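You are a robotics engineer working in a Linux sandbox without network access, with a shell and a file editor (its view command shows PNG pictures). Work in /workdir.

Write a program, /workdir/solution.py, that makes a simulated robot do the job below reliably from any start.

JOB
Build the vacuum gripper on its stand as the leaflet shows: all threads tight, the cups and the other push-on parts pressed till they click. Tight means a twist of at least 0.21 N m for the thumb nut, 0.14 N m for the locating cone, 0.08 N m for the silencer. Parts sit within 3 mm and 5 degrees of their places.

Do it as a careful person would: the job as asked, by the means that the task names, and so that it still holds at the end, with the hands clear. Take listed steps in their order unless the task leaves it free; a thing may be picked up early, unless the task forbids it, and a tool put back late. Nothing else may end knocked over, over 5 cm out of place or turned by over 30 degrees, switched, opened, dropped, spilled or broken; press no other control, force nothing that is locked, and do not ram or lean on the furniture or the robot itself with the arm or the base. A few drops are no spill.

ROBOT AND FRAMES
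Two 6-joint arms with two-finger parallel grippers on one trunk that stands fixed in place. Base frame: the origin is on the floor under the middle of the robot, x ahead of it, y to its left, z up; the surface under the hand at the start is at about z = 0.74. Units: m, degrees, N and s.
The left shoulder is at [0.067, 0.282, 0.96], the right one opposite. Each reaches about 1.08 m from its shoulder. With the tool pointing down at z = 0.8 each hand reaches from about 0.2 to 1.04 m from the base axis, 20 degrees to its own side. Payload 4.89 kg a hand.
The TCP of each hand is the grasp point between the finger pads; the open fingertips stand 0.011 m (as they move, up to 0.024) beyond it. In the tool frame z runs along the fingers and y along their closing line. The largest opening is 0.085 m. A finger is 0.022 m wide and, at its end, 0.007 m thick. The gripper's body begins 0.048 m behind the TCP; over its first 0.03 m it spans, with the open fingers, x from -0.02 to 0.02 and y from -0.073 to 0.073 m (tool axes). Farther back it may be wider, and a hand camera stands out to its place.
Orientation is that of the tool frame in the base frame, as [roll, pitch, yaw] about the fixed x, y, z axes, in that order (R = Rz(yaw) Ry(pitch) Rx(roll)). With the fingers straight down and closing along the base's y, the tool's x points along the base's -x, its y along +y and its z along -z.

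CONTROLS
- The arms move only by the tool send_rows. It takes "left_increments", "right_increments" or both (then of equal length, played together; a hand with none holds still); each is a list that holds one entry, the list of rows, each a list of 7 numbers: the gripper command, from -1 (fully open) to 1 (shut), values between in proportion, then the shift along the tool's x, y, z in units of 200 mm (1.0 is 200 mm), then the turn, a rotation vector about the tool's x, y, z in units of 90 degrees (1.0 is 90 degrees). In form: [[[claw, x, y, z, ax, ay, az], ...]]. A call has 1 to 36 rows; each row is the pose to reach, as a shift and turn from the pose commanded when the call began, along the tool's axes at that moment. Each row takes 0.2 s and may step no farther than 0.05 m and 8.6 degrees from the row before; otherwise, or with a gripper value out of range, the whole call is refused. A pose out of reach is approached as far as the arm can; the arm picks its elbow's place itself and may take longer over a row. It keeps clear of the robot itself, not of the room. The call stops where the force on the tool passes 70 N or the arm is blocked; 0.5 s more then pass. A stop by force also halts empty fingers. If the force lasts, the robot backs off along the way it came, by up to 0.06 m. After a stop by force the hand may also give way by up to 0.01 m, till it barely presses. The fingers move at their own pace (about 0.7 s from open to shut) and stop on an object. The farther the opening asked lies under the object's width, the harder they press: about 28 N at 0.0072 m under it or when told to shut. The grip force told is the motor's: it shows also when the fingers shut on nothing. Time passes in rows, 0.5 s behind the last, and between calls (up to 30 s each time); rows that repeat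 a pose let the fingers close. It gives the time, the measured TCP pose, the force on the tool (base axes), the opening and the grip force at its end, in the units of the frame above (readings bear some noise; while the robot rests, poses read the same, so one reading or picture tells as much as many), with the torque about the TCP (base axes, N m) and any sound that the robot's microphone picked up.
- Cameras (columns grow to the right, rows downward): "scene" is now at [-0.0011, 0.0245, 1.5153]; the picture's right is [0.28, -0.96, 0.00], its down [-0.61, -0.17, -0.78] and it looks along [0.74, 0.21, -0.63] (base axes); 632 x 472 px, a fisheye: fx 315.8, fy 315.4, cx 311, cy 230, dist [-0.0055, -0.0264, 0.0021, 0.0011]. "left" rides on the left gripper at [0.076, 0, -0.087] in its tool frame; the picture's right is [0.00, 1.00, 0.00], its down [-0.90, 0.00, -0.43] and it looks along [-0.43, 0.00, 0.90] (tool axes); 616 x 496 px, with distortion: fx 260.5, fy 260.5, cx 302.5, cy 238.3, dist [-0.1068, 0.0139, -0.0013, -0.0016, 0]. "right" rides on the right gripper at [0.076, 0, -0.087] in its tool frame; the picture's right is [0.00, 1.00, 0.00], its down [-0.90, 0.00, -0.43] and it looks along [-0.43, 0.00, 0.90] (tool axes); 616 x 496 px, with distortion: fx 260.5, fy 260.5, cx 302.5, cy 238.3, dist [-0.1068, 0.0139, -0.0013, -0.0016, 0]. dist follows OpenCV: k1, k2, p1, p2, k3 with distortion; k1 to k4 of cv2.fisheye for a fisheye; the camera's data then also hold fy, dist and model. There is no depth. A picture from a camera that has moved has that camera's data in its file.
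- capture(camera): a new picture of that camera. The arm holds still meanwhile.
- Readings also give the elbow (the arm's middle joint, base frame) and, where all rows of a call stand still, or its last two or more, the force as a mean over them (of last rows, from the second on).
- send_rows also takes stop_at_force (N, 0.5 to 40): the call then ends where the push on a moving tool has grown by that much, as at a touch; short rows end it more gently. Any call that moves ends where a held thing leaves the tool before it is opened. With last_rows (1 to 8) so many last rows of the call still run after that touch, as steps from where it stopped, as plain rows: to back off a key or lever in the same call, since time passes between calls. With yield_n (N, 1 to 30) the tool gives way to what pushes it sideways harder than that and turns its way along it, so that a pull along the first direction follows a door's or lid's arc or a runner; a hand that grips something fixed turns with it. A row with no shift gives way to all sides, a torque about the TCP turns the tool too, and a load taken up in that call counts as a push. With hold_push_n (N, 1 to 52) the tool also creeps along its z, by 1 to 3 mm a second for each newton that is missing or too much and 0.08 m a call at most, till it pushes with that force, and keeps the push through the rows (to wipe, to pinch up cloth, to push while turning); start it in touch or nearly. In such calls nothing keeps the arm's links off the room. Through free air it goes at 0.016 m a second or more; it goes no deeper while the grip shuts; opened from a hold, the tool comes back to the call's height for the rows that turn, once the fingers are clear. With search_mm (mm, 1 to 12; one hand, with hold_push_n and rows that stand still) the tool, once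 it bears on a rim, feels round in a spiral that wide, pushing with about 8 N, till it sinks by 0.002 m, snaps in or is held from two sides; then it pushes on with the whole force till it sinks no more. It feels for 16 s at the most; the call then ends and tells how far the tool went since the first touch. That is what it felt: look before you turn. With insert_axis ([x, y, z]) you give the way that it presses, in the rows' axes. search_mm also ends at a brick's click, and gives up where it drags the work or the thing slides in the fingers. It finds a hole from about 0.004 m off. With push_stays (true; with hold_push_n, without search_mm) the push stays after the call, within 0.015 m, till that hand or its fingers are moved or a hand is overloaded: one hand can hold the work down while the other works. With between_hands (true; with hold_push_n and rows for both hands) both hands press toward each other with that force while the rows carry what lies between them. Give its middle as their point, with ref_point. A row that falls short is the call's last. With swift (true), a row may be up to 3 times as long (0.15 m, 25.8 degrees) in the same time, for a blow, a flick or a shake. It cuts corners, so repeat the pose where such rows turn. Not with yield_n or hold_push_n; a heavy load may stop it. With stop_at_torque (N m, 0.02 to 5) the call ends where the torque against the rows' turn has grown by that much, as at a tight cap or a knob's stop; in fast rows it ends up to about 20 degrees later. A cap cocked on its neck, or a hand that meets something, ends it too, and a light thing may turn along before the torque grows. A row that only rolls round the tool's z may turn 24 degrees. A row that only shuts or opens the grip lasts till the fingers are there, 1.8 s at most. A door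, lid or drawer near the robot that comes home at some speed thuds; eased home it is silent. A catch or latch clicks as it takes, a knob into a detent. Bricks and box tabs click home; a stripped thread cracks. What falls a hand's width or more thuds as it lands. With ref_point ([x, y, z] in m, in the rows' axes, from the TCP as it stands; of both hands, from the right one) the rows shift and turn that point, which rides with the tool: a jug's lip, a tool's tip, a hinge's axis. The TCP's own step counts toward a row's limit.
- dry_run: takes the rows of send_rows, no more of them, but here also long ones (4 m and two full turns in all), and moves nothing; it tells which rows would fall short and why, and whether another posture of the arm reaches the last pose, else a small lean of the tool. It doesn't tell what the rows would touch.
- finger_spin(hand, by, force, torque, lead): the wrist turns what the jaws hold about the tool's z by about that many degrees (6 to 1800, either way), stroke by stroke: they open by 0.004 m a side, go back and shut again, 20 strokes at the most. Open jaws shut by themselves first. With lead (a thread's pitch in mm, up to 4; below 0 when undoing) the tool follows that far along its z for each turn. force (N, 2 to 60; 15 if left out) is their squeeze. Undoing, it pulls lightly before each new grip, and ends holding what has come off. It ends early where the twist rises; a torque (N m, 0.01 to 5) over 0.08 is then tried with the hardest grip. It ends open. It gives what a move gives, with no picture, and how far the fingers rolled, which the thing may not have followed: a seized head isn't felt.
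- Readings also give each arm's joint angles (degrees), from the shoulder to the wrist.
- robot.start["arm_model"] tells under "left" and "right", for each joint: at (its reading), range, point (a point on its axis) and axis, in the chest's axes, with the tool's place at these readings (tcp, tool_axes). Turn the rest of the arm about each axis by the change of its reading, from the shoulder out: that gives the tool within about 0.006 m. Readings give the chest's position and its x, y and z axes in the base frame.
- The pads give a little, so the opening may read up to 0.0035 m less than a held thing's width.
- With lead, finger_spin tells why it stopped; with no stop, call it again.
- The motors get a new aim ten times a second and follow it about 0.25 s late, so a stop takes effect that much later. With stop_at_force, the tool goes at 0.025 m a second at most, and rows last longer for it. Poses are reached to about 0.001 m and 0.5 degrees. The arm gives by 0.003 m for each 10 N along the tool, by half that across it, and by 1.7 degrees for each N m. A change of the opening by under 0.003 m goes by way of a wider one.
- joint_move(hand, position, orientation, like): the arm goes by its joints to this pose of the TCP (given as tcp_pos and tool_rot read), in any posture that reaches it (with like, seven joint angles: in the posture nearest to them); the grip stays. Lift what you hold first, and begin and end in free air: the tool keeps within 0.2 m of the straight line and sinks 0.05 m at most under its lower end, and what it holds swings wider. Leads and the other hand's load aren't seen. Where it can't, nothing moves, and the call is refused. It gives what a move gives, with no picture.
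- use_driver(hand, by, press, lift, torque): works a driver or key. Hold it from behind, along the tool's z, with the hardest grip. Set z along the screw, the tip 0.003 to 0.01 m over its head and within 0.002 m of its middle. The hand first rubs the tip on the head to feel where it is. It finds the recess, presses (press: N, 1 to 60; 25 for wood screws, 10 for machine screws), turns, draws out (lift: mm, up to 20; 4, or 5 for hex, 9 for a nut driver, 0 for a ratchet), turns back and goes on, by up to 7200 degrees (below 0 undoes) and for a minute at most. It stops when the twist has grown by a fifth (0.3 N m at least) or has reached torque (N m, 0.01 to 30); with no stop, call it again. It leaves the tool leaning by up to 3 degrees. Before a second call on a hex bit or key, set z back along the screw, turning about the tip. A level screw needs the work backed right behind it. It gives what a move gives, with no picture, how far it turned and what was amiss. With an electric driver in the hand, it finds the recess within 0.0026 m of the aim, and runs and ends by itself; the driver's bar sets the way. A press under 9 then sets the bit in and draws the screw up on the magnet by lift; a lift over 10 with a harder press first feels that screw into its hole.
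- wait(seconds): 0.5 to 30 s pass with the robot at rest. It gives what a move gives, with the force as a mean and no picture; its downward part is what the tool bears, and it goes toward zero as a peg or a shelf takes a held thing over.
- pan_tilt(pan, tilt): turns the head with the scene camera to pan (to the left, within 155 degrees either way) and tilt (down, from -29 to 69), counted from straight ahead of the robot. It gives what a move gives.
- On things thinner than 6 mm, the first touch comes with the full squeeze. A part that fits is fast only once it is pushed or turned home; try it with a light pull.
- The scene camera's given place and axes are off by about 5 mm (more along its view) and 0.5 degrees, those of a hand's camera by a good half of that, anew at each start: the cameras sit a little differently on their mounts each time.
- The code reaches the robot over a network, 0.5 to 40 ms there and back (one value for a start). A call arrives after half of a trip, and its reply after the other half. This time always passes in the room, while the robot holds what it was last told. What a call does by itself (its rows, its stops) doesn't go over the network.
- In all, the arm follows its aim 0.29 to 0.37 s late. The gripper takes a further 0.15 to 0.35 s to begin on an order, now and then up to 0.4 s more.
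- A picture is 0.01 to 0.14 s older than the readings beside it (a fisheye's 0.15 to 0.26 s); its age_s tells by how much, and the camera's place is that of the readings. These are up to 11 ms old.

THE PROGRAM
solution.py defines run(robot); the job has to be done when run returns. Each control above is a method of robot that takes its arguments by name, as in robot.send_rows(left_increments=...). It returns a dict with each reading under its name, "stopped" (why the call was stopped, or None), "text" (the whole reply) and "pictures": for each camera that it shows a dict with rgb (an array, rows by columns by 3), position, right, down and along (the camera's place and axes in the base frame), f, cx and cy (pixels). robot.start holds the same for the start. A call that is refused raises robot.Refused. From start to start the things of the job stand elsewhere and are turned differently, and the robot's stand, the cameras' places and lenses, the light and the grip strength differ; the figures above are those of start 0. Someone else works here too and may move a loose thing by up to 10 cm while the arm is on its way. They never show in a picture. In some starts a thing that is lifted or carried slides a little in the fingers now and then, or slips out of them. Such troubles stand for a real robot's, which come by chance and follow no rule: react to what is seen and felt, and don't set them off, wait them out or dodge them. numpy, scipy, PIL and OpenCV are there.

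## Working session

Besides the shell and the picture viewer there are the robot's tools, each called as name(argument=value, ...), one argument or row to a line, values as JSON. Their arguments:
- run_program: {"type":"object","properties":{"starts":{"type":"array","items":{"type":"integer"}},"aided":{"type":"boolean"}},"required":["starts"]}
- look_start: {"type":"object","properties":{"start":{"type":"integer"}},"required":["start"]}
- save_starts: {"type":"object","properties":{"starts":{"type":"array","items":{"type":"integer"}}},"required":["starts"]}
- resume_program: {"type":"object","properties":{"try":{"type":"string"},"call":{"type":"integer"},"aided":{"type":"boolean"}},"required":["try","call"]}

Start 0 reads:
time_s: 0.0
left_tcp_pos: [0.6329, 0.3134, 1.0485]
left_tool_rot: [-180.0, 0.0, 180.0]
left_ft_force: [0.5, 0.4, 0.8]
left_moment: [0.03, 0.0, 0.01]
left_finger_gap: 0.0851
left_gripper_force: 0.1
left_joint angles: [-2.8, 11.5, 0.0, 91.2, 102.7, 90.0, -2.8]
left_elbow: [0.144, 0.4157, 1.3783]
right_tcp_pos: [0.607, -0.2395, 1.0072]
right_tool_rot: [-180.0, 0.0, -180.0]
right_ft_force: [-0.4, -0.9, -0.4]
right_moment: [0.0, 0.0, 0.02]
right_finger_gap: 0.0851
right_gripper_force: 0.0
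right_joint angles: [4.8, 12.1, 0.0, 96.7, 108.8, 90.0, 4.8]
right_elbow: [0.1477, -0.407, 1.3754]
chest position: [0.0001, -0.0001, 0.9601]
chest axes: [[1.0, 0.0, 0.0], [0.0, 1.0, 0.0], [0.0, 0.0, 1.0]]
head pan, tilt: [16.1, 39.2]
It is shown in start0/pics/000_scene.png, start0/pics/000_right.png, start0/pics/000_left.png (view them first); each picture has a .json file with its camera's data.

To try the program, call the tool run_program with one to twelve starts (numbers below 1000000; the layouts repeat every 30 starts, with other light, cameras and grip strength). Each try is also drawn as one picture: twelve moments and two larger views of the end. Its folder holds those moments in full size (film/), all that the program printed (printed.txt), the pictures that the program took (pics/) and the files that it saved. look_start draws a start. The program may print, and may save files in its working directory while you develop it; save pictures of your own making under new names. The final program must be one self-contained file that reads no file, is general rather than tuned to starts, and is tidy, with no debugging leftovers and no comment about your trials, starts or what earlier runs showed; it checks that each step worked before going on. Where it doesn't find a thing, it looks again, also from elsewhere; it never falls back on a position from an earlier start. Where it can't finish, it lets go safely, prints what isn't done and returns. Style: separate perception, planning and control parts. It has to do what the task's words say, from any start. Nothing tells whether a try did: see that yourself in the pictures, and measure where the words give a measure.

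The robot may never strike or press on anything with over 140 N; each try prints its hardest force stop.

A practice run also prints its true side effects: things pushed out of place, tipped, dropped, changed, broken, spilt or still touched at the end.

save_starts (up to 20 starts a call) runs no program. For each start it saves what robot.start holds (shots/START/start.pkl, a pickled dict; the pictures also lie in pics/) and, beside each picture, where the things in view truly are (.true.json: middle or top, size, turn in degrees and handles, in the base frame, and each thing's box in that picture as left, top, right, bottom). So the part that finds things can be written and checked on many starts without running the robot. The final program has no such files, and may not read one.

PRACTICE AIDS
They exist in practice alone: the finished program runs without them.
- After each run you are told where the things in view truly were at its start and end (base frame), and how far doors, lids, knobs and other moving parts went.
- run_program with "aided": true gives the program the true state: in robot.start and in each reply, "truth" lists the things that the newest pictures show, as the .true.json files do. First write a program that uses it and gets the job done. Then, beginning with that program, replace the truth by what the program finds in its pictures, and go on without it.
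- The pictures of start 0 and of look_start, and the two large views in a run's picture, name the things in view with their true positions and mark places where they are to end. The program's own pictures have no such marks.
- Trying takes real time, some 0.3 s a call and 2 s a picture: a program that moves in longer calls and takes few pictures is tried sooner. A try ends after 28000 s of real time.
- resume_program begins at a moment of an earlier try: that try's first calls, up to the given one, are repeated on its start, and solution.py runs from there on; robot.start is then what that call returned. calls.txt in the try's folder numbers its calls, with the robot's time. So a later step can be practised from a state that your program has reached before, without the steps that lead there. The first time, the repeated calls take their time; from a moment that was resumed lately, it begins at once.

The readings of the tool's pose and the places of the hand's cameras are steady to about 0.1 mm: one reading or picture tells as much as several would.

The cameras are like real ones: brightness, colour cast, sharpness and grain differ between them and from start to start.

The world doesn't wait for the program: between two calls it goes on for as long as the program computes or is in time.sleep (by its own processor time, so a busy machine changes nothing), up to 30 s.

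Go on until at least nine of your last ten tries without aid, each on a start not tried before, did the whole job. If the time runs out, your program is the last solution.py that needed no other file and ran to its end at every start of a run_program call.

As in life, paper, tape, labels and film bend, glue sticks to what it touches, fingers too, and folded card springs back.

```bash
cd /workdir; ls -laR . | head -50; nproc; free -g; python3 -c "import numpy, scipy, cv2, PIL; print(numpy.__version__, scipy.__version__, cv2.__version__, PIL.__version__)"; python3 --version; pip list 2>/dev/null
```

```text
.:
total 16
drwxr-xr-x  4 agent agent 4096 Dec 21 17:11 .
drwxr-xr-x 22 root  root  4096 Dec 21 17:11 ..
drwxr-xr-x  2 agent agent 4096 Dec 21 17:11 pics
drwxr-xr-x  3 agent agent 4096 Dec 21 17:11 start0

./pics:
total 8
drwxr-xr-x 2 agent agent 4096 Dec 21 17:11 .
drwxr-xr-x 4 agent agent 4096 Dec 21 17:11 ..

./start0:
total 12
drwxr-xr-x 3 agent agent 4096 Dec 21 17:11 .
drwxr-xr-x 4 agent agent 4096 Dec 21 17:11 ..
drwxr-xr-x 2 agent agent 4096 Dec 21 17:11 pics

./start0/pics:
total 1116
drwxr-xr-x 2 agent agent   4096 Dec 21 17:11 .
drwxr-xr-x 3 agent agent   4096 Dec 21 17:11 ..
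-rw-r--r-- 1 agent agent    276 Jan  1  1970 000_left.json
-rw-r--r-- 1 agent agent 361403 Jan  1  1970 000_left.png
-rw-r--r-- 1 agent agent    272 Jan  1  1970 000_right.json
-rw-r--r-- 1 agent agent 366433 Jan  1  1970 000_right.png
-rw-r--r-- 1 agent agent    274 Jan  1  1970 000_scene.json
-rw-r--r-- 1 agent agent 387348 Jan  1  1970 000_scene.png
2
               total        used        free      shared  buff/cache   available
Mem:               3           0           3           0           0           3
Swap:              0           0           0
2.3.5 1.16.1 4.12.0 12.3.0
Python 3.13.15
```

View /workdir/start0/pics/000_scene.png

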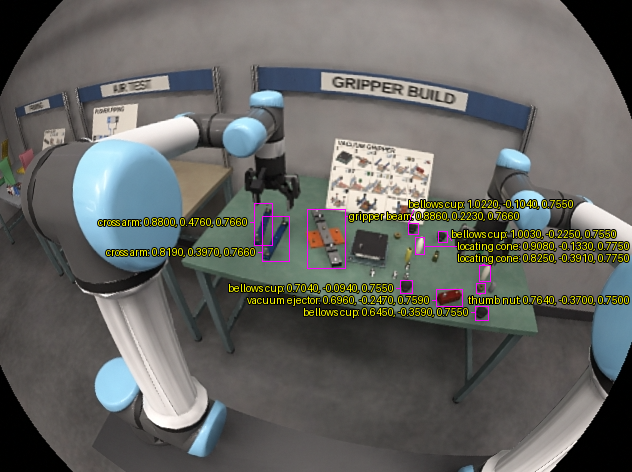

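View /workdir/start0/pics/000_right.png

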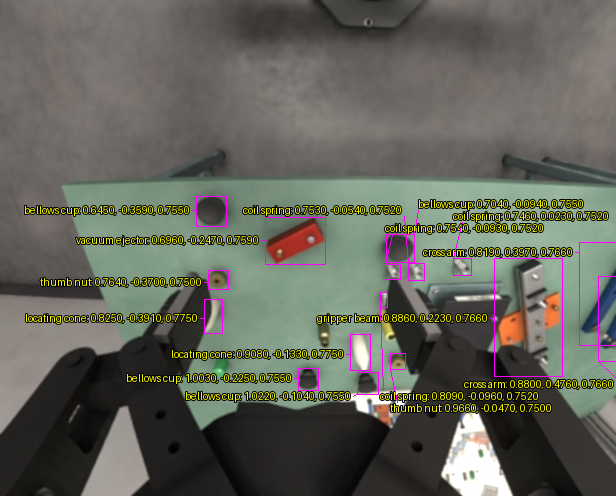

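View /workdir/start0/pics/000_left.png

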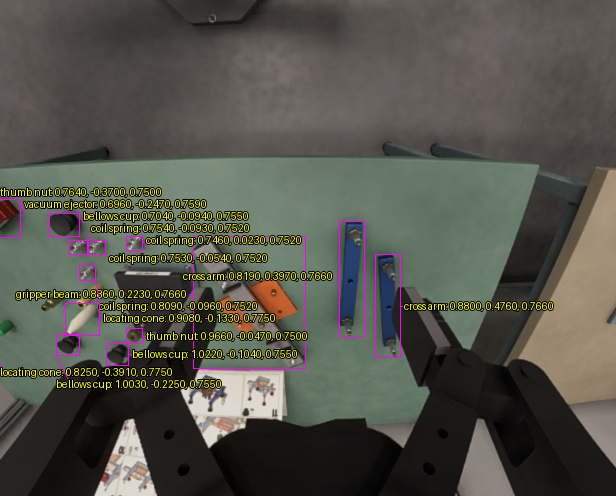

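save_starts(
  starts=[0,1,2,3,4,5,6,7,8,9,10,11,12,13,14,15,16,17,18,19],
)

```text
shots/0: start.pkl, pics/000_scene.true.json, pics/000_right.true.json, pics/000_left.true.json
shots/1: start.pkl, pics/000_scene.true.json, pics/000_right.true.json, pics/000_left.true.json
shots/2: start.pkl, pics/000_scene.true.json, pics/000_right.true.json, pics/000_left.true.json
shots/3: start.pkl, pics/000_scene.true.json, pics/000_right.true.json, pics/000_left.true.json
shots/4: start.pkl, pics/000_scene.true.json, pics/000_right.true.json, pics/000_left.true.json
shots/5: start.pkl, pics/000_scene.true.json, pics/000_right.true.json, pics/000_left.true.json
shots/6: start.pkl, pics/000_scene.true.json, pics/000_right.true.json, pics/000_left.true.json
shots/7: start.pkl, pics/000_scene.true.json, pics/000_right.true.json, pics/000_left.true.json
shots/8: start.pkl, pics/000_scene.true.json, pics/000_right.true.json, pics/000_left.true.json
shots/9: start.pkl, pics/000_scene.true.json, pics/000_right.true.json, pics/000_left.true.json
shots/10: start.pkl, pics/000_scene.true.json, pics/000_right.true.json, pics/000_left.true.json
shots/11: start.pkl, pics/000_scene.true.json, pics/000_right.true.json, pics/000_left.true.json
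shots/12: start.pkl, pics/000_scene.true.json, pics/000_right.true.json, pics/000_left.true.json
shots/13: start.pkl, pics/000_scene.true.json, pics/000_right.true.json, pics/000_left.true.json
shots/14: start.pkl, pics/000_scene.true.json, pics/000_right.true.json, pics/000_left.true.json
shots/15: start.pkl, pics/000_scene.true.json, pics/000_right.true.json, pics/000_left.true.json
shots/16: start.pkl, pics/000_scene.true.json, pics/000_right.true.json, pics/000_left.true.json
shots/17: start.pkl, pics/000_scene.true.json, pics/000_right.true.json, pics/000_left.true.json
shots/18: start.pkl, pics/000_scene.true.json, pics/000_right.true.json, pics/000_left.true.json
shots/19: start.pkl, pics/000_scene.true.json, pics/000_right.true.json, pics/000_left.true.json
```

```bash
cd /workdir; cat start0/pics/*.json; ls -R shots | head -40; ls pics | head
```

```text
{"position": [0.5567, 0.3146, 1.1363], "right": [0.0001, 1.0, -0.0008], "down": [0.9029, 0.0003, 0.4298], "along": [0.4298, -0.0007, -0.9029], "f": 260.5, "cx": 302.5, "cy": 238.3, "fy": 260.5, "dist": [-0.1068, 0.0139, -0.0013, -0.0016, 0], "model": "radial", "age_s": 0.035}{"position": [0.5293, -0.2399, 1.0938], "right": [0.0005, 1.0, 0.0], "down": [0.903, -0.0004, 0.4297], "along": [0.4297, -0.0002, -0.903], "f": 260.5, "cx": 302.5, "cy": 238.3, "fy": 260.5, "dist": [-0.1068, 0.0139, -0.0013, -0.0016, 0], "model": "radial", "age_s": 0.031}{"position": [-0.0011, 0.0245, 1.5153], "right": [0.2767, -0.961, 0.0], "down": [-0.6069, -0.1748, -0.7753], "along": [0.745, 0.2145, -0.6316], "f": 315.8, "cx": 311.0, "cy": 230.0, "fy": 315.4, "dist": [-0.0055, -0.0264, 0.0021, 0.0011], "model": "fisheye", "age_s": 0.204}shots:
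0
1
10
11
12
13
14
15
16
17
18
19
2
3
4
5
6
7
8
9

shots/0:
pics
start.pkl

shots/0/pics:
000_left.json
000_left.png
000_left.true.json
000_right.json
000_right.png
000_right.true.json
000_scene.json
000_scene.png
000_scene.true.json

shots/1:
pics
start.pkl
```

```bash
cd /workdir; cat shots/0/pics/000_scene.true.json; echo; echo; cat shots/0/pics/000_right.true.json; echo; python3 -c "
import pickle
s=pickle.load(open('shots/0/start.pkl','rb'))
for k,v in s.items():
    if k=='pictures':
        for c,p in v.items(): print(c,{a:(b if a!='rgb' else b.shape) for a,b in p.items()})
    else: print(k,repr(v))
"
```

```text
{"time_s": 0.0, "things": [{"name": "gripper beam", "centre": [0.886, 0.223, 0.766], "size": [0.324, 0.13, 0.052], "yaw": 28.0, "tilt": 0, "foot_top_z": [0.74, 0.792], "box": [307, 209, 345, 268]}, {"name": "cross arm", "centre": [0.819, 0.397, 0.766], "size": [0.026, 0.216, 0.053], "yaw": -89.0, "tilt": 0, "foot_top_z": [0.74, 0.793], "box": [262, 216, 289, 261]}, {"name": "coil spring", "centre": [0.754, -0.093, 0.752], "size": [0.017, 0.017, 0.024], "yaw": -35.0, "tilt": 0, "foot_top_z": [0.74, 0.764]}, {"name": "coil spring", "centre": [0.746, 0.023, 0.752], "size": [0.017, 0.017, 0.024], "yaw": 106.0, "tilt": 0, "foot_top_z": [0.74, 0.764]}, {"name": "cross arm", "centre": [0.88, 0.476, 0.766], "size": [0.026, 0.216, 0.053], "yaw": 101.0, "tilt": 0, "foot_top_z": [0.74, 0.793], "box": [254, 203, 272, 245]}, {"name": "coil spring", "centre": [0.753, -0.054, 0.752], "size": [0.017, 0.017, 0.024], "yaw": -11.0, "tilt": 0, "foot_top_z": [0.74, 0.764]}, {"name": "coil spring", "centre": [0.809, -0.096, 0.752], "size": [0.017, 0.017, 0.024], "yaw": 6.0, "tilt": 0, "foot_top_z": [0.74, 0.764]}, {"name": "thumb nut", "centre": [0.764, -0.37, 0.75], "size":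 [0.028, 0.028, 0.02], "yaw": -78.0, "tilt": 0, "foot_top_z": [0.74, 0.76], "box": [476, 283, 485, 293]}, {"name": "locating cone", "centre": [0.825, -0.391, 0.775], "size": [0.024, 0.024, 0.07], "yaw": 2.0, "tilt": 0, "foot_top_z": [0.74, 0.81], "box": [479, 265, 490, 281]}, {"name": "bellows cup", "centre": [1.022, -0.104, 0.755], "size": [0.036, 0.036, 0.03], "yaw": 116.0, "tilt": 0, "foot_top_z": [0.74, 0.77], "box": [408, 223, 418, 234]}, {"name": "bellows cup", "centre": [1.003, -0.225, 0.755], "size": [0.036, 0.036, 0.03], "yaw": -47.0, "tilt": 0, "foot_top_z": [0.74, 0.77], "box": [438, 231, 447, 242]}, {"name": "thumb nut", "centre": [0.966, -0.047, 0.75], "size": [0.028, 0.028, 0.02], "yaw": -74.0, "tilt": 0, "foot_top_z": [0.74, 0.76]}, {"name": "locating cone", "centre": [0.908, -0.133, 0.775], "size": [0.024, 0.024, 0.07], "yaw": 163.0, "tilt": 0, "foot_top_z": [0.74, 0.81], "box": [415, 237, 424, 254]}, {"name": "bellows cup", "centre": [0.645, -0.359, 0.755], "size": [0.036, 0.036, 0.03], "yaw": -123.0, "tilt": 0, "foot_top_z": [0.74, 0.77], "box": [475, 306, 488, 320]}, {"name": "bellows cup", "centre": [0.704, -0.094, 0.755], "size": [0.036, 0.036, 0.03], "yaw": 91.0, "tilt": 0, "foot_top_z": [0.74, 0.77], "box": [400, 280, 412, 293]}, {"name": "vacuum ejector", "centre": [0.696, -0.247, 0.759], "size": [0.08, 0.03, 0.038], "yaw": 118.0, "tilt": 0, "foot_top_z": [0.74, 0.778], "box": [436, 289, 462, 306]}]}

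{"time_s": 0.0, "things": [{"name": "gripper beam", "centre": [0.886, 0.223, 0.766], "size": [0.324, 0.13, 0.052], "yaw": 28.0, "tilt": 0, "foot_top_z": [0.74, 0.792], "box": [494, 258, 562, 376]}, {"name": "cross arm", "centre": [0.819, 0.397, 0.766], "size": [0.026, 0.216, 0.053], "yaw": -89.0, "tilt": 0, "foot_top_z": [0.74, 0.793], "box": [579, 242, 634, 345]}, {"name": "coil spring", "centre": [0.754, -0.093, 0.752], "size": [0.017, 0.017, 0.024], "yaw": -35.0, "tilt": 0, "foot_top_z": [0.74, 0.764], "box": [385, 264, 400, 279]}, {"name": "coil spring", "centre": [0.746, 0.023, 0.752], "size": [0.017, 0.017, 0.024], "yaw": 106.0, "tilt": 0, "foot_top_z": [0.74, 0.764], "box": [453, 258, 471, 275]}, {"name": "cross arm", "centre": [0.88, 0.476, 0.766], "size": [0.026, 0.216, 0.053], "yaw": 101.0, "tilt": 0, "foot_top_z": [0.74, 0.793], "box": [598, 276, 634, 361]}, {"name": "coil spring", "centre": [0.753, -0.054, 0.752], "size": [0.017, 0.017, 0.024], "yaw": -11.0, "tilt": 0, "foot_top_z": [0.74, 0.764], "box": [408, 263, 424, 280]}, {"name": "coil spring", "centre": [0.809, -0.096, 0.752], "size": [0.017, 0.017, 0.024], "yaw": 6.0, "tilt": 0, "foot_top_z": [0.74, 0.764], "box": [380, 292, 387, 307]}, {"name": "thumb nut", "centre": [0.764, -0.37, 0.75], "size": [0.028, 0.028, 0.02], "yaw": -78.0, "tilt": 0, "foot_top_z": [0.74, 0.76], "box": [208, 270, 228, 289]}, {"name": "locating cone", "centre": [0.825, -0.391, 0.775], "size": [0.024, 0.024, 0.07], "yaw": 2.0, "tilt": 0, "foot_top_z": [0.74, 0.81], "box": [204, 299, 222, 333]}, {"name": "bellows cup", "centre": [1.022, -0.104, 0.755], "size": [0.036, 0.036, 0.03], "yaw": 116.0, "tilt": 0, "foot_top_z": [0.74, 0.77], "box": [357, 372, 378, 394]}, {"name": "bellows cup", "centre": [1.003, -0.225, 0.755], "size":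 [0.036, 0.036, 0.03], "yaw": -47.0, "tilt": 0, "foot_top_z": [0.74, 0.77], "box": [298, 368, 318, 390]}, {"name": "thumb nut", "centre": [0.966, -0.047, 0.75], "size": [0.028, 0.028, 0.02], "yaw": -74.0, "tilt": 0, "foot_top_z": [0.74, 0.76], "box": [390, 353, 405, 369]}, {"name": "locating cone", "centre": [0.908, -0.133, 0.775], "size": [0.024, 0.024, 0.07], "yaw": 163.0, "tilt": 0, "foot_top_z": [0.74, 0.81], "box": [350, 334, 370, 370]}, {"name": "bellows cup", "centre": [0.645, -0.359, 0.755], "size": [0.036, 0.036, 0.03], "yaw": -123.0, "tilt": 0, "foot_top_z": [0.74, 0.77], "box": [196, 196, 226, 226]}, {"name": "bellows cup", "centre": [0.704, -0.094, 0.755], "size": [0.036, 0.036, 0.03], "yaw": 91.0, "tilt": 0, "foot_top_z": [0.74, 0.77], "box": [386, 234, 414, 262]}, {"name": "vacuum ejector", "centre": [0.696, -0.247, 0.759], "size": [0.08, 0.03, 0.038], "yaw": 118.0, "tilt": 0, "foot_top_z": [0.74, 0.778], "box": [265, 217, 325, 264]}]}
stopped None
text 'time_s: 0.0\nleft_tcp_pos: [0.6329, 0.3134, 1.0485]\nleft_tool_rot: [-180.0, 0.0, 180.0]\nleft_ft_force: [0.5, 0.4, 0.8]\nleft_moment: [0.03, 0.0, 0.01]\nleft_finger_gap: 0.0851\nleft_gripper_force: 0.1\nleft_joint angles: [-2.8, 11.5, 0.0, 91.2, 102.7, 90.0, -2.8]\nleft_elbow: [0.144, 0.4157, 1.3783]\nright_tcp_pos: [0.607, -0.2395, 1.0072]\nright_tool_rot: [-180.0, 0.0, -180.0]\nright_ft_force: [-0.4, -0.9, -0.4]\nright_moment: [0.0, 0.0, 0.02]\nright_finger_gap: 0.0851\nright_gripper_force: 0.0\nright_joint angles: [4.8, 12.1, 0.0, 96.7, 108.8, 90.0, 4.8]\nright_elbow: [0.1477, -0.407, 1.3754]\nchest position: [0.0001, -0.0001, 0.9601]\nchest axes: [[1.0, 0.0, 0.0], [0.0, 1.0, 0.0], [0.0, 0.0, 1.0]]\nhead pan, tilt: [16.1, 39.2]'
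time_s 0.0
left_tcp_pos [0.6329, 0.3134, 1.0485]
left_tool_rot [-180.0, 0.0, 180.0]
left_ft_force [0.5, 0.4, 0.8]
left_moment [0.03, 0.0, 0.01]
left_finger_gap 0.0851
left_gripper_force 0.1
left_joint angles [-2.8, 11.5, 0.0, 91.2, 102.7, 90.0, -2.8]
left_elbow [0.144, 0.4157, 1.3783]
right_tcp_pos [0.607, -0.2395, 1.0072]
right_tool_rot [-180.0, 0.0, -180.0]
right_ft_force [-0.4, -0.9, -0.4]
right_moment [0.0, 0.0, 0.02]
right_finger_gap 0.0851
right_gripper_force 0.0
right_joint angles [4.8, 12.1, 0.0, 96.7, 108.8, 90.0, 4.8]
right_elbow [0.1477, -0.407, 1.3754]
chest position [0.0001, -0.0001, 0.9601]
chest axes [[1.0, 0.0, 0.0], [0.0, 1.0, 0.0], [0.0, 0.0, 1.0]]
head pan, tilt [16.1, 39.2]
scene {'position': array([-1.1000e-03,  2.4500e-02,  1.5153e+00]), 'right': array([ 0.2767, -0.961 ,  0.    ]), 'down': array([-0.6069, -0.1748, -0.7753]), 'along': array([ 0.745 ,  0.2145, -0.6316]), 'f': 315.8, 'cx': 311.0, 'cy': 230.0, 'fy': 315.4, 'dist': array([-0.0055, -0.0264,  0.0021,  0.0011]), 'model': 'fisheye', 'age_s': 0.204, 'rgb': (472, 632, 3)}
right {'position': array([ 0.5293, -0.2399,  1.0938]), 'right': array([5.e-04, 1.e+00, 0.e+00]), 'down': array([ 9.030e-01, -4.000e-04,  4.297e-01]), 'along': array([ 4.297e-01, -2.000e-04, -9.030e-01]), 'f': 260.5, 'cx': 302.5, 'cy': 238.3, 'fy': 260.5, 'dist': array([-0.1068,  0.0139, -0.0013, -0.0016,  0.    ]), 'model': 'radial', 'age_s': 0.031, 'rgb': (496, 616, 3)}
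left {'position': array([0.5567, 0.3146, 1.1363]), 'right': array([ 1.e-04,  1.e+00, -8.e-04]), 'down': array([9.029e-01, 3.000e-04, 4.298e-01]), 'along': array([ 4.298e-01, -7.000e-04, -9.029e-01]), 'f': 260.5, 'cx': 302.5, 'cy': 238.3, 'fy': 260.5, 'dist': array([-0.1068,  0.0139, -0.0013, -0.0016,  0.    ]), 'model': 'radial', 'age_s': 0.035, 'rgb': (496, 616, 3)}
arm_model {'left': {'at': [-2.78, 11.49, 0.0, 91.18, 102.67, 89.98, -2.76], 'range': [[-170.0, 170.0], [-95.0, 112.0], [0.0, 0.0], [2.0, 164.0], [-66.0, 273.0], [-170.0, 170.0], [-175.0, 175.0]], 'point': [[0.06, 0.42, 0.0], [0.0667, 0.2822, 0.0], [0.0667, 0.2822, 0.0], [0.1449, 0.4171, 0.4165], [0.5269, 0.4356, 0.3305], [0.5331, 0.3088, 0.3305], [0.633, 0.3136, 0.2305]], 'axis': [[0.0, 0.0, -1.0], [-0.0484, 0.9988, 0.0], [0.0, 0.0, 0.0], [-0.0484, 0.9988, 0.0], [0.0484, -0.9988, 0.0], [0.9988, 0.0484, 0.0001], [-0.0002, 0.0003, 1.0]], 'slides': [False, False, False, False, False, False, False], 'tcp': [0.633, 0.3135, 0.0885], 'tool_axes': [[-1.0, -0.0002, -0.0002], [-0.0002, 1.0, -0.0003], [0.0002, -0.0003, -1.0]]}, 'right': {'at': [4.82, 12.1, 0.0, 96.72, 108.81, 90.0, 4.82], 'range': [[-170.0, 170.0], [-95.0, 112.0], [0.0, 0.0], [2.0, 164.0], [-66.0, 273.0], [-170.0, 170.0], [-175.0, 175.0]], 'point': [[0.06, -0.42, 0.0], [0.0484, -0.2825, 0.0], [0.0484, -0.2825, 0.0], [0.1482, -0.4055, 0.4156], [0.5179, -0.3743, 0.2892], [0.5072, -0.2478, 0.2892], [0.6069, -0.2394, 0.1892]], 'axis': [[0.0, 0.0, 1.0], [-0.0841, 0.9965, 0.0], [0.0, 0.0, 0.0], [-0.0841, 0.9965, 0.0], [0.0841, -0.9965, 0.0], [-0.9965, -0.0841, -0.0001], [0.0001, 0.0, -1.0]], 'slides': [False, False, False, False, False, False, False], 'tcp': [0.6069, -0.2394, 0.0471], 'tool_axes': [[-1.0, 0.0, -0.0001], [0.0, 1.0, 0.0], [0.0001, 0.0, -1.0]]}}
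```

save_starts(
  starts=[20,21,22,23,24,25,26,27,28,29],
)

```text
shots/20: start.pkl, pics/000_scene.true.json, pics/000_right.true.json, pics/000_left.true.json
shots/21: start.pkl, pics/000_scene.true.json, pics/000_right.true.json, pics/000_left.true.json
shots/22: start.pkl, pics/000_scene.true.json, pics/000_right.true.json, pics/000_left.true.json
shots/23: start.pkl, pics/000_scene.true.json, pics/000_right.true.json, pics/000_left.true.json
shots/24: start.pkl, pics/000_scene.true.json, pics/000_right.true.json, pics/000_left.true.json
shots/25: start.pkl, pics/000_scene.true.json, pics/000_right.true.json, pics/000_left.true.json
shots/26: start.pkl, pics/000_scene.true.json, pics/000_right.true.json, pics/000_left.true.json
shots/27: start.pkl, pics/000_scene.true.json, pics/000_right.true.json, pics/000_left.true.json
shots/28: start.pkl, pics/000_scene.true.json, pics/000_right.true.json, pics/000_left.true.json
shots/29: start.pkl, pics/000_scene.true.json, pics/000_right.true.json, pics/000_left.true.json
```

```bash
cd /workdir; mkdir -p v; python3 -c "
from PIL import Image
ims=[]
W=Image.new('RGB',(632*3,472*2))
for i in range(6):
    W.paste(Image.open(f'shots/{i}/pics/000_scene.png'),((i%3)*632,(i//3)*472))
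W.save('v/a.png')
im=Image.open('shots/0/pics/000_scene.png').crop((230,120,550,340)).resize((1600,1100),Image.LANCZOS); im.save('v/b.png')
"
```

```text
(no output)
```

View /workdir/v/a.png

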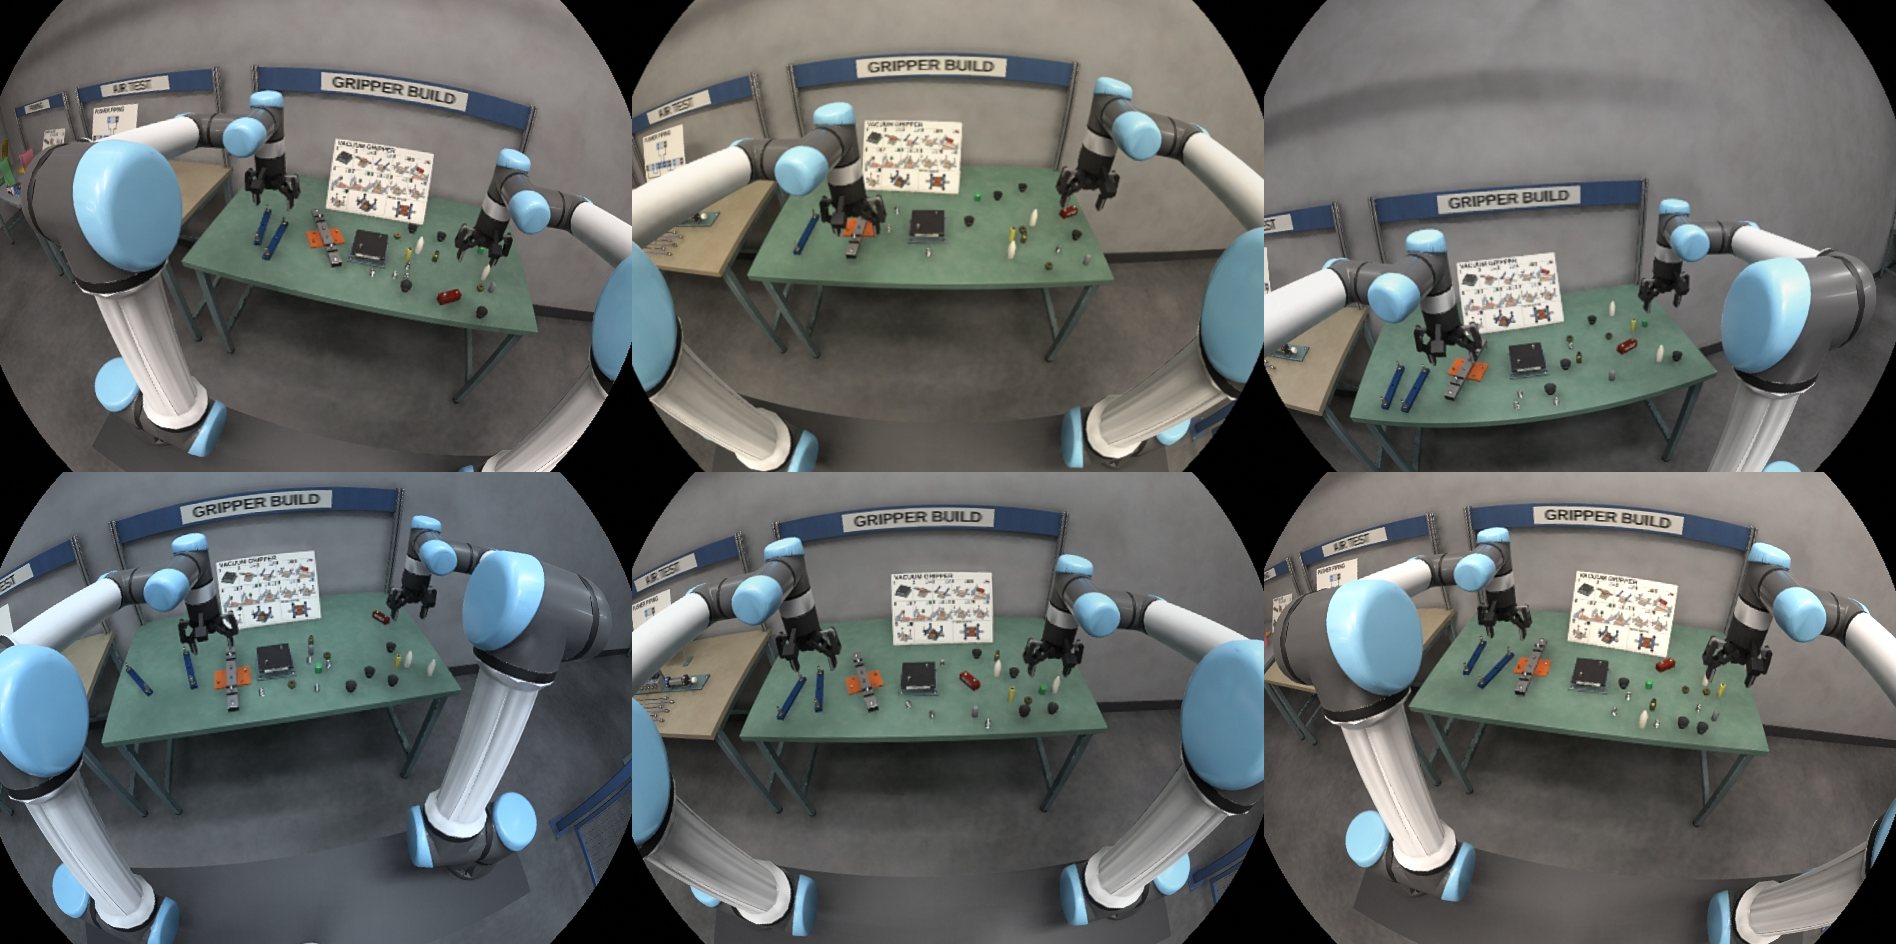

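View /workdir/v/b.png

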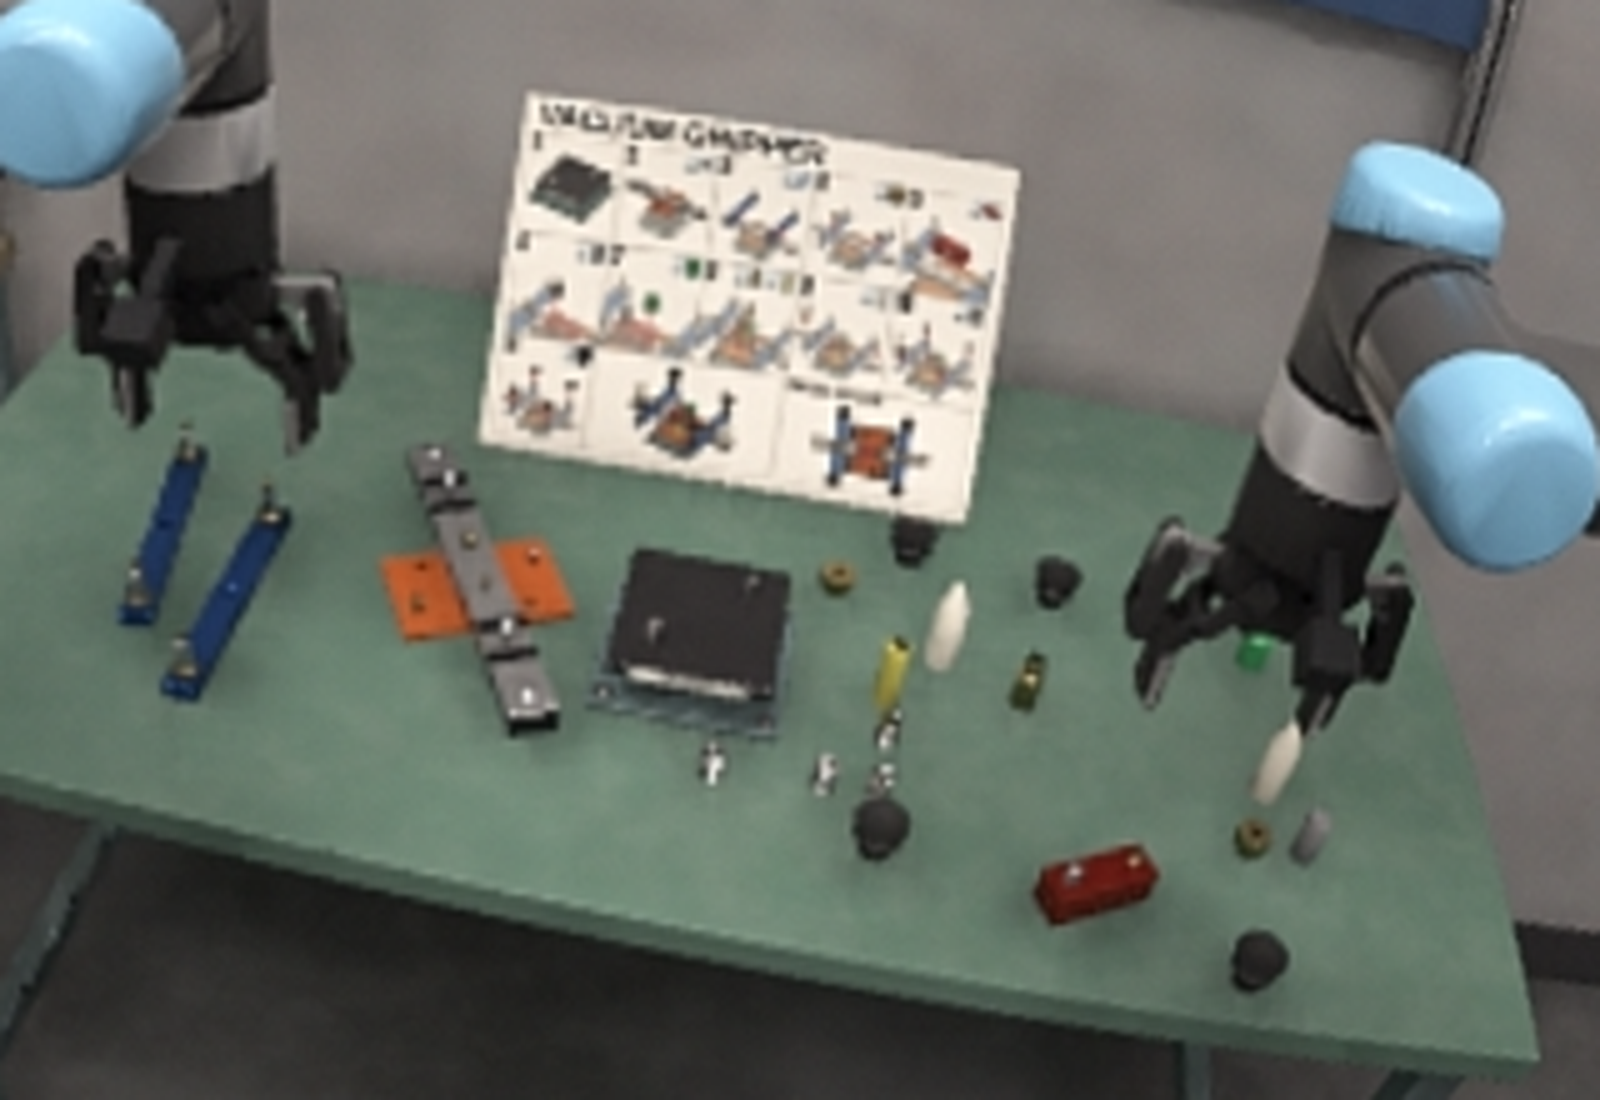

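```bash
cd /workdir; python3 -c "
import json,collections,pickle
import numpy as np
allt=collections.defaultdict(list)
for s in range(30):
    seen={}
    for c in ['scene','left','right']:
        for t in json.load(open(f'shots/{s}/pics/000_{c}.true.json'))['things']:
            seen[(t['name'],tuple(t['centre']))]=t
    for t in seen.values(): allt[t['name']].append(t)
    st=pickle.load(open(f'shots/{s}/start.pkl','rb'))
    print(s,dict(collections.Counter(k[0] for k in seen)), st['left_tcp_pos'],st['right_tcp_pos'],st['chest position'])
for n,l in allt.items():
    c=np.array([t['centre'] for t in l]); sz=np.array([t['size'] for t in l])
    print(n,len(l),c.min(0),c.max(0),sz.min(0),sz.max(0),set(t['tilt'] for t in l), set(k for t in l for k in t))
for n in ['gripper beam','cross arm','vacuum ejector']: print(n,[t['yaw'] for t in allt[n]])
"
```

```text
0 {'gripper beam': 1, 'cross arm': 2, 'coil spring': 4, 'thumb nut': 2, 'locating cone': 2, 'bellows cup': 4, 'vacuum ejector': 1} [0.6329, 0.3134, 1.0485] [0.607, -0.2395, 1.0072] [0.0001, -0.0001, 0.9601]
1 {'gripper beam': 1, 'cross arm': 2, 'coil spring': 4, 'thumb nut': 2, 'locating cone': 2, 'bellows cup': 4, 'vacuum ejector': 1} [0.5251, 0.1956, 1.0353] [0.5479, -0.3257, 1.1018] [-0.0, -0.0, 0.96]
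2 {'gripper beam': 1, 'cross arm': 2, 'coil spring': 3, 'thumb nut': 1, 'locating cone': 2, 'bellows cup': 4, 'vacuum ejector': 1, 'silencer': 1, 'vacuum filter': 1} [0.5454, 0.1289, 1.0719] [0.6487, -0.4262, 1.0709] [0.0001, 0.0001, 0.9598]
3 {'gripper beam': 1, 'cross arm': 2, 'coil spring': 4, 'thumb nut': 2, 'locating cone': 2, 'bellows cup': 4, 'vacuum ejector': 1} [0.6425, 0.1143, 1.0242] [0.679, -0.438, 1.0292] [0.0, 0.0001, 0.9601]
4 {'gripper beam': 1, 'cross arm': 2, 'coil spring': 3, 'thumb nut': 2, 'locating cone': 2, 'bellows cup': 4, 'vacuum ejector': 1, 'silencer': 1} [0.5506, 0.2721, 1.0775] [0.5757, -0.2898, 1.0202] [-0.0002, -0.0001, 0.96]
5 {'gripper beam': 1, 'cross arm': 2, 'coil spring': 4, 'thumb nut': 2, 'locating cone': 2, 'bellows cup': 4, 'vacuum ejector': 1} [0.6704, 0.3173, 1.0381] [0.5077, -0.2379, 1.1014] [-0.0001, 0.0, 0.96]
6 {'gripper beam': 1, 'cross arm': 2, 'coil spring': 4, 'thumb nut': 2, 'locating cone': 2, 'bellows cup': 4, 'vacuum ejector': 1} [0.6637, 0.3214, 1.0305] [0.5154, -0.2202, 1.0817] [-0.0002, -0.0, 0.9598]
7 {'gripper beam': 1, 'cross arm': 2, 'coil spring': 4, 'thumb nut': 2, 'locating cone': 2, 'bellows cup': 4, 'vacuum ejector': 1} [0.5744, 0.2914, 1.0822] [0.6629, -0.2718, 1.0574] [-0.0001, -0.0001, 0.9601]
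8 {'gripper beam': 1, 'cross arm': 2, 'coil spring': 3, 'thumb nut': 1, 'locating cone': 2, 'bellows cup': 4, 'vacuum ejector': 1, 'silencer': 1, 'vacuum filter': 1} [0.633, 0.3817, 1.0163] [0.5315, -0.1783, 1.0341] [-0.0, -0.0001, 0.96]
9 {'gripper beam': 1, 'cross arm': 2, 'coil spring': 4, 'thumb nut': 2, 'locating cone': 2, 'bellows cup': 4, 'vacuum ejector': 1} [0.5238, 0.1993, 1.0649] [0.5805, -0.2611, 1.0372] [0.0, 0.0001, 0.96]
10 {'gripper beam': 1, 'cross arm': 2, 'coil spring': 4, 'thumb nut': 2, 'locating cone': 2, 'bellows cup': 4, 'vacuum ejector': 1} [0.5994, 0.1196, 1.0085] [0.6359, -0.3553, 1.0814] [-0.0, 0.0002, 0.9601]
11 {'gripper beam': 1, 'cross arm': 2, 'coil spring': 4, 'thumb nut': 2, 'locating cone': 2, 'bellows cup': 4, 'vacuum ejector': 1} [0.647, 0.1736, 1.0213] [0.5136, -0.2251, 1.1029] [0.0, -0.0001, 0.9601]
12 {'gripper beam': 1, 'cross arm': 2, 'coil spring': 4, 'thumb nut': 2, 'locating cone': 2, 'bellows cup': 4, 'vacuum ejector': 1} [0.5395, 0.1526, 1.0454] [0.6224, -0.2984, 1.0116] [0.0001, 0.0001, 0.9602]
13 {'gripper beam': 1, 'cross arm': 2, 'coil spring': 4, 'thumb nut': 2, 'locating cone': 2, 'bellows cup': 4, 'vacuum ejector': 1} [0.6, 0.2732, 1.045] [0.5418, -0.1433, 1.0967] [0.0002, -0.0, 0.9601]
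14 {'gripper beam': 1, 'cross arm': 2, 'coil spring': 4, 'thumb nut': 2, 'locating cone': 2, 'bellows cup': 4, 'vacuum ejector': 1} [0.5237, 0.3007, 1.048] [0.5675, -0.2497, 1.1072] [0.0, -0.0001, 0.9598]
15 {'gripper beam': 1, 'cross arm': 2, 'coil spring': 4, 'thumb nut': 2, 'locating cone': 2, 'bellows cup': 4, 'vacuum ejector': 1} [0.6537, 0.2915, 1.0785] [0.495, -0.2629, 1.0957] [0.0001, -0.0001, 0.96]
16 {'gripper beam': 1, 'cross arm': 2, 'coil spring': 4, 'thumb nut': 2, 'locating cone': 2, 'bellows cup': 4, 'vacuum ejector': 1} [0.5181, 0.2145, 1.0487] [0.657, -0.3151, 1.0107] [0.0, 0.0002, 0.9599]
17 {'gripper beam': 1, 'cross arm': 2, 'coil spring': 4, 'thumb nut': 2, 'locating cone': 2, 'bellows cup': 4, 'vacuum ejector': 1} [0.5207, 0.2076, 1.0882] [0.6247, -0.3248, 1.0271] [0.0001, -0.0002, 0.9599]
18 {'gripper beam': 1, 'cross arm': 2, 'coil spring': 4, 'thumb nut': 2, 'locating cone': 2, 'bellows cup': 4, 'vacuum ejector': 1} [0.5314, 0.179, 1.0205] [0.5567, -0.4025, 1.098] [0.0001, 0.0, 0.96]
19 {'gripper beam': 1, 'cross arm': 2, 'coil spring': 4, 'thumb nut': 2, 'locating cone': 2, 'bellows cup': 4, 'vacuum ejector': 1} [0.5875, 0.3018, 1.0887] [0.6813, -0.3238, 1.0507] [-0.0001, 0.0002, 0.9599]
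20 {'gripper beam': 1, 'cross arm': 2, 'coil spring': 4, 'thumb nut': 2, 'locating cone': 2, 'bellows cup': 4, 'vacuum ejector': 1} [0.5292, 0.1852, 1.0978] [0.6646, -0.4213, 1.0259] [0.0001, -0.0001, 0.9599]
21 {'gripper beam': 1, 'cross arm': 2, 'coil spring': 4, 'thumb nut': 2, 'locating cone': 2, 'bellows cup': 4, 'vacuum ejector': 1} [0.5832, 0.2988, 1.0823] [0.5065, -0.24, 1.1065] [0.0, -0.0002, 0.9601]
22 {'gripper beam': 1, 'cross arm': 2, 'coil spring': 4, 'thumb nut': 2, 'locating cone': 2, 'bellows cup': 4, 'vacuum ejector': 1} [0.6854, 0.2628, 1.0061] [0.5123, -0.227, 1.0715] [0.0001, -0.0001, 0.96]
23 {'gripper beam': 1, 'cross arm': 2, 'coil spring': 4, 'thumb nut': 2, 'locating cone': 2, 'bellows cup': 4, 'vacuum ejector': 1} [0.6491, 0.1822, 1.05] [0.5931, -0.375, 1.0402] [-0.0, 0.0, 0.9601]
24 {'gripper beam': 1, 'cross arm': 2, 'coil spring': 4, 'thumb nut': 2, 'locating cone': 2, 'bellows cup': 4, 'vacuum ejector': 1} [0.5652, 0.1965, 1.035] [0.6132, -0.2834, 1.0166] [0.0001, 0.0001, 0.96]
25 {'gripper beam': 1, 'cross arm': 2, 'coil spring': 4, 'thumb nut': 2, 'locating cone': 2, 'bellows cup': 4, 'vacuum ejector': 1} [0.5433, 0.1386, 1.0069] [0.5179, -0.3292, 1.075] [-0.0, 0.0001, 0.9601]
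26 {'gripper beam': 1, 'cross arm': 2, 'coil spring': 4, 'thumb nut': 2, 'locating cone': 2, 'bellows cup': 4, 'vacuum ejector': 1} [0.5387, 0.1553, 1.0714] [0.5521, -0.2525, 1.0781] [0.0, -0.0002, 0.96]
27 {'gripper beam': 1, 'cross arm': 2, 'coil spring': 4, 'thumb nut': 2, 'locating cone': 2, 'bellows cup': 4, 'vacuum ejector': 1} [0.6402, 0.3516, 1.0551] [0.547, -0.1207, 1.1043] [0.0001, 0.0001, 0.96]
28 {'gripper beam': 1, 'cross arm': 2, 'coil spring': 3, 'thumb nut': 2, 'locating cone': 2, 'bellows cup': 4, 'vacuum ejector': 1, 'silencer': 1} [0.6267, 0.3913, 1.0145] [0.5433, -0.1381, 1.06] [-0.0002, -0.0001, 0.9599]
29 {'gripper beam': 1, 'cross arm': 2, 'coil spring': 4, 'thumb nut': 1, 'locating cone': 2, 'bellows cup': 4, 'vacuum ejector': 1, 'silencer': 1} [0.5331, 0.1734, 1.0234] [0.6232, -0.3001, 1.0283] [-0.0, -0.0001, 0.96]
gripper beam 30 [0.793 0.108 0.766] [0.962 0.382 0.767] [0.324 0.13  0.052] [0.324 0.13  0.052] {0, 1} {'box', 'tilt', 'yaw', 'name', 'foot_top_z', 'centre', 'size'}
cross arm 60 [0.714 0.119 0.766] [0.989 0.646 0.766] [0.026 0.216 0.053] [0.026 0.216 0.053] {0} {'box', 'tilt', 'yaw', 'name', 'foot_top_z', 'centre', 'size'}
coil spring 116 [ 0.642 -0.498  0.752] [0.997 0.334 0.752] [0.017 0.017 0.024] [0.017 0.017 0.024] {0} {'box', 'tilt', 'yaw', 'name', 'foot_top_z', 'centre', 'size'}
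thumb nut 57 [ 0.658 -0.577  0.75 ] [1.077 0.207 0.75 ] [0.028 0.028 0.02 ] [0.028 0.028 0.02 ] {0} {'box', 'tilt', 'yaw', 'name', 'foot_top_z', 'centre', 'size'}
locating cone 60 [ 0.661 -0.602  0.775] [ 1.089 -0.019  0.775] [0.024 0.024 0.07 ] [0.024 0.024 0.07 ] {0} {'box', 'tilt', 'yaw', 'name', 'foot_top_z', 'centre', 'size'}
bellows cup 120 [ 0.627 -0.651  0.755] [1.119 0.197 0.755] [0.036 0.036 0.03 ] [0.036 0.036 0.03 ] {0} {'box', 'tilt', 'yaw', 'name', 'foot_top_z', 'centre', 'size'}
vacuum ejector 30 [ 0.658 -0.541  0.759] [1.073 0.029 0.759] [0.08  0.03  0.038] [0.08  0.03  0.038] {0} {'box', 'tilt', 'yaw', 'name', 'foot_top_z', 'centre', 'size'}
silencer 5 [ 0.688 -0.525  0.76 ] [ 0.868 -0.034  0.76 ] [0.021 0.021 0.04 ] [0.021 0.021 0.04 ] {0} {'box', 'tilt', 'yaw', 'name', 'foot_top_z', 'centre', 'size'}
vacuum filter 2 [ 0.681 -0.557  0.757] [ 0.97  -0.349  0.757] [0.026 0.026 0.034] [0.026 0.026 0.034] {0} {'box', 'tilt', 'yaw', 'name', 'foot_top_z', 'centre', 'size'}
gripper beam [28.0, -2.0, -21.0, 1.0, -160.0, -1.0, -9.0, 9.0, 2.0, 0.0, 176.0, -1.0, 155.0, -4.0, 0.0, 143.0, 4.0, 95.0, -4.0, -19.0, 178.0, 107.0, 10.0, -175.0, 177.0, 100.0, 71.0, -1.0, -7.0, -26.0]
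cross arm [-89.0, 101.0, -89.0, 86.0, 75.0, 83.0, 104.0, -51.0, -99.0, 102.0, -106.0, -88.0, -110.0, 97.0, 88.0, 72.0, -90.0, -138.0, 85.0, 76.0, -88.0, -26.0, 100.0, -64.0, -90.0, -44.0, 79.0, -75.0, -107.0, 48.0, -91.0, -134.0, -90.0, -50.0, 160.0, 59.0, -109.0, 97.0, -86.0, -87.0, 97.0, 89.0, -116.0, -90.0, -82.0, -72.0, -98.0, 64.0, 83.0, 105.0, -89.0, -80.0, -90.0, 56.0, -98.0, 66.0, -91.0, -138.0, 94.0, -95.0]
vacuum ejector [118.0, -65.0, -69.0, -151.0, -145.0, 128.0, -23.0, 168.0, 124.0, -16.0, -100.0, 164.0, 4.0, -166.0, 179.0, -171.0, -86.0, 68.0, -5.0, -48.0, 20.0, 47.0, 89.0, -9.0, -47.0, -91.0, -111.0, -156.0, -39.0, -49.0]
```

look_start(
  start=1,
)

```text
time_s: 0.0
left_tcp_pos: [0.5251, 0.1956, 1.0353]
left_tool_rot: [180.0, 0.0, -180.0]
left_ft_force: [0.3, -0.3, 0.1]
left_moment: [0.03, 0.02, 0.02]
left_finger_gap: 0.0851
left_gripper_force: 0.1
left_joint angles: [10.7, 3.0, 0.0, 102.9, 105.9, 90.0, 10.8]
left_elbow: [0.0799, 0.4079, 1.3832]
right_tcp_pos: [0.5479, -0.3257, 1.1018]
right_tool_rot: [-180.0, 0.0, -180.0]
right_ft_force: [-0.4, 0.5, -1.3]
right_moment: [0.02, -0.04, 0.01]
right_finger_gap: 0.0851
right_gripper_force: 0.1
right_joint angles: [-4.7, -1.6, 0.0, 97.6, 96.0, 90.0, -4.7]
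right_elbow: [0.0452, -0.4112, 1.3847]
chest position: [-0.0, -0.0, 0.96]
chest axes: [[1.0, 0.0004, 0.0], [-0.0004, 1.0, 0.0], [0.0, 0.0, 1.0]]
head pan, tilt: [0.3, 42.3]
pictures: runs/003_start1/pics/000_scene.png, runs/003_start1/pics/000_right.png, runs/003_start1/pics/000_left.png
```

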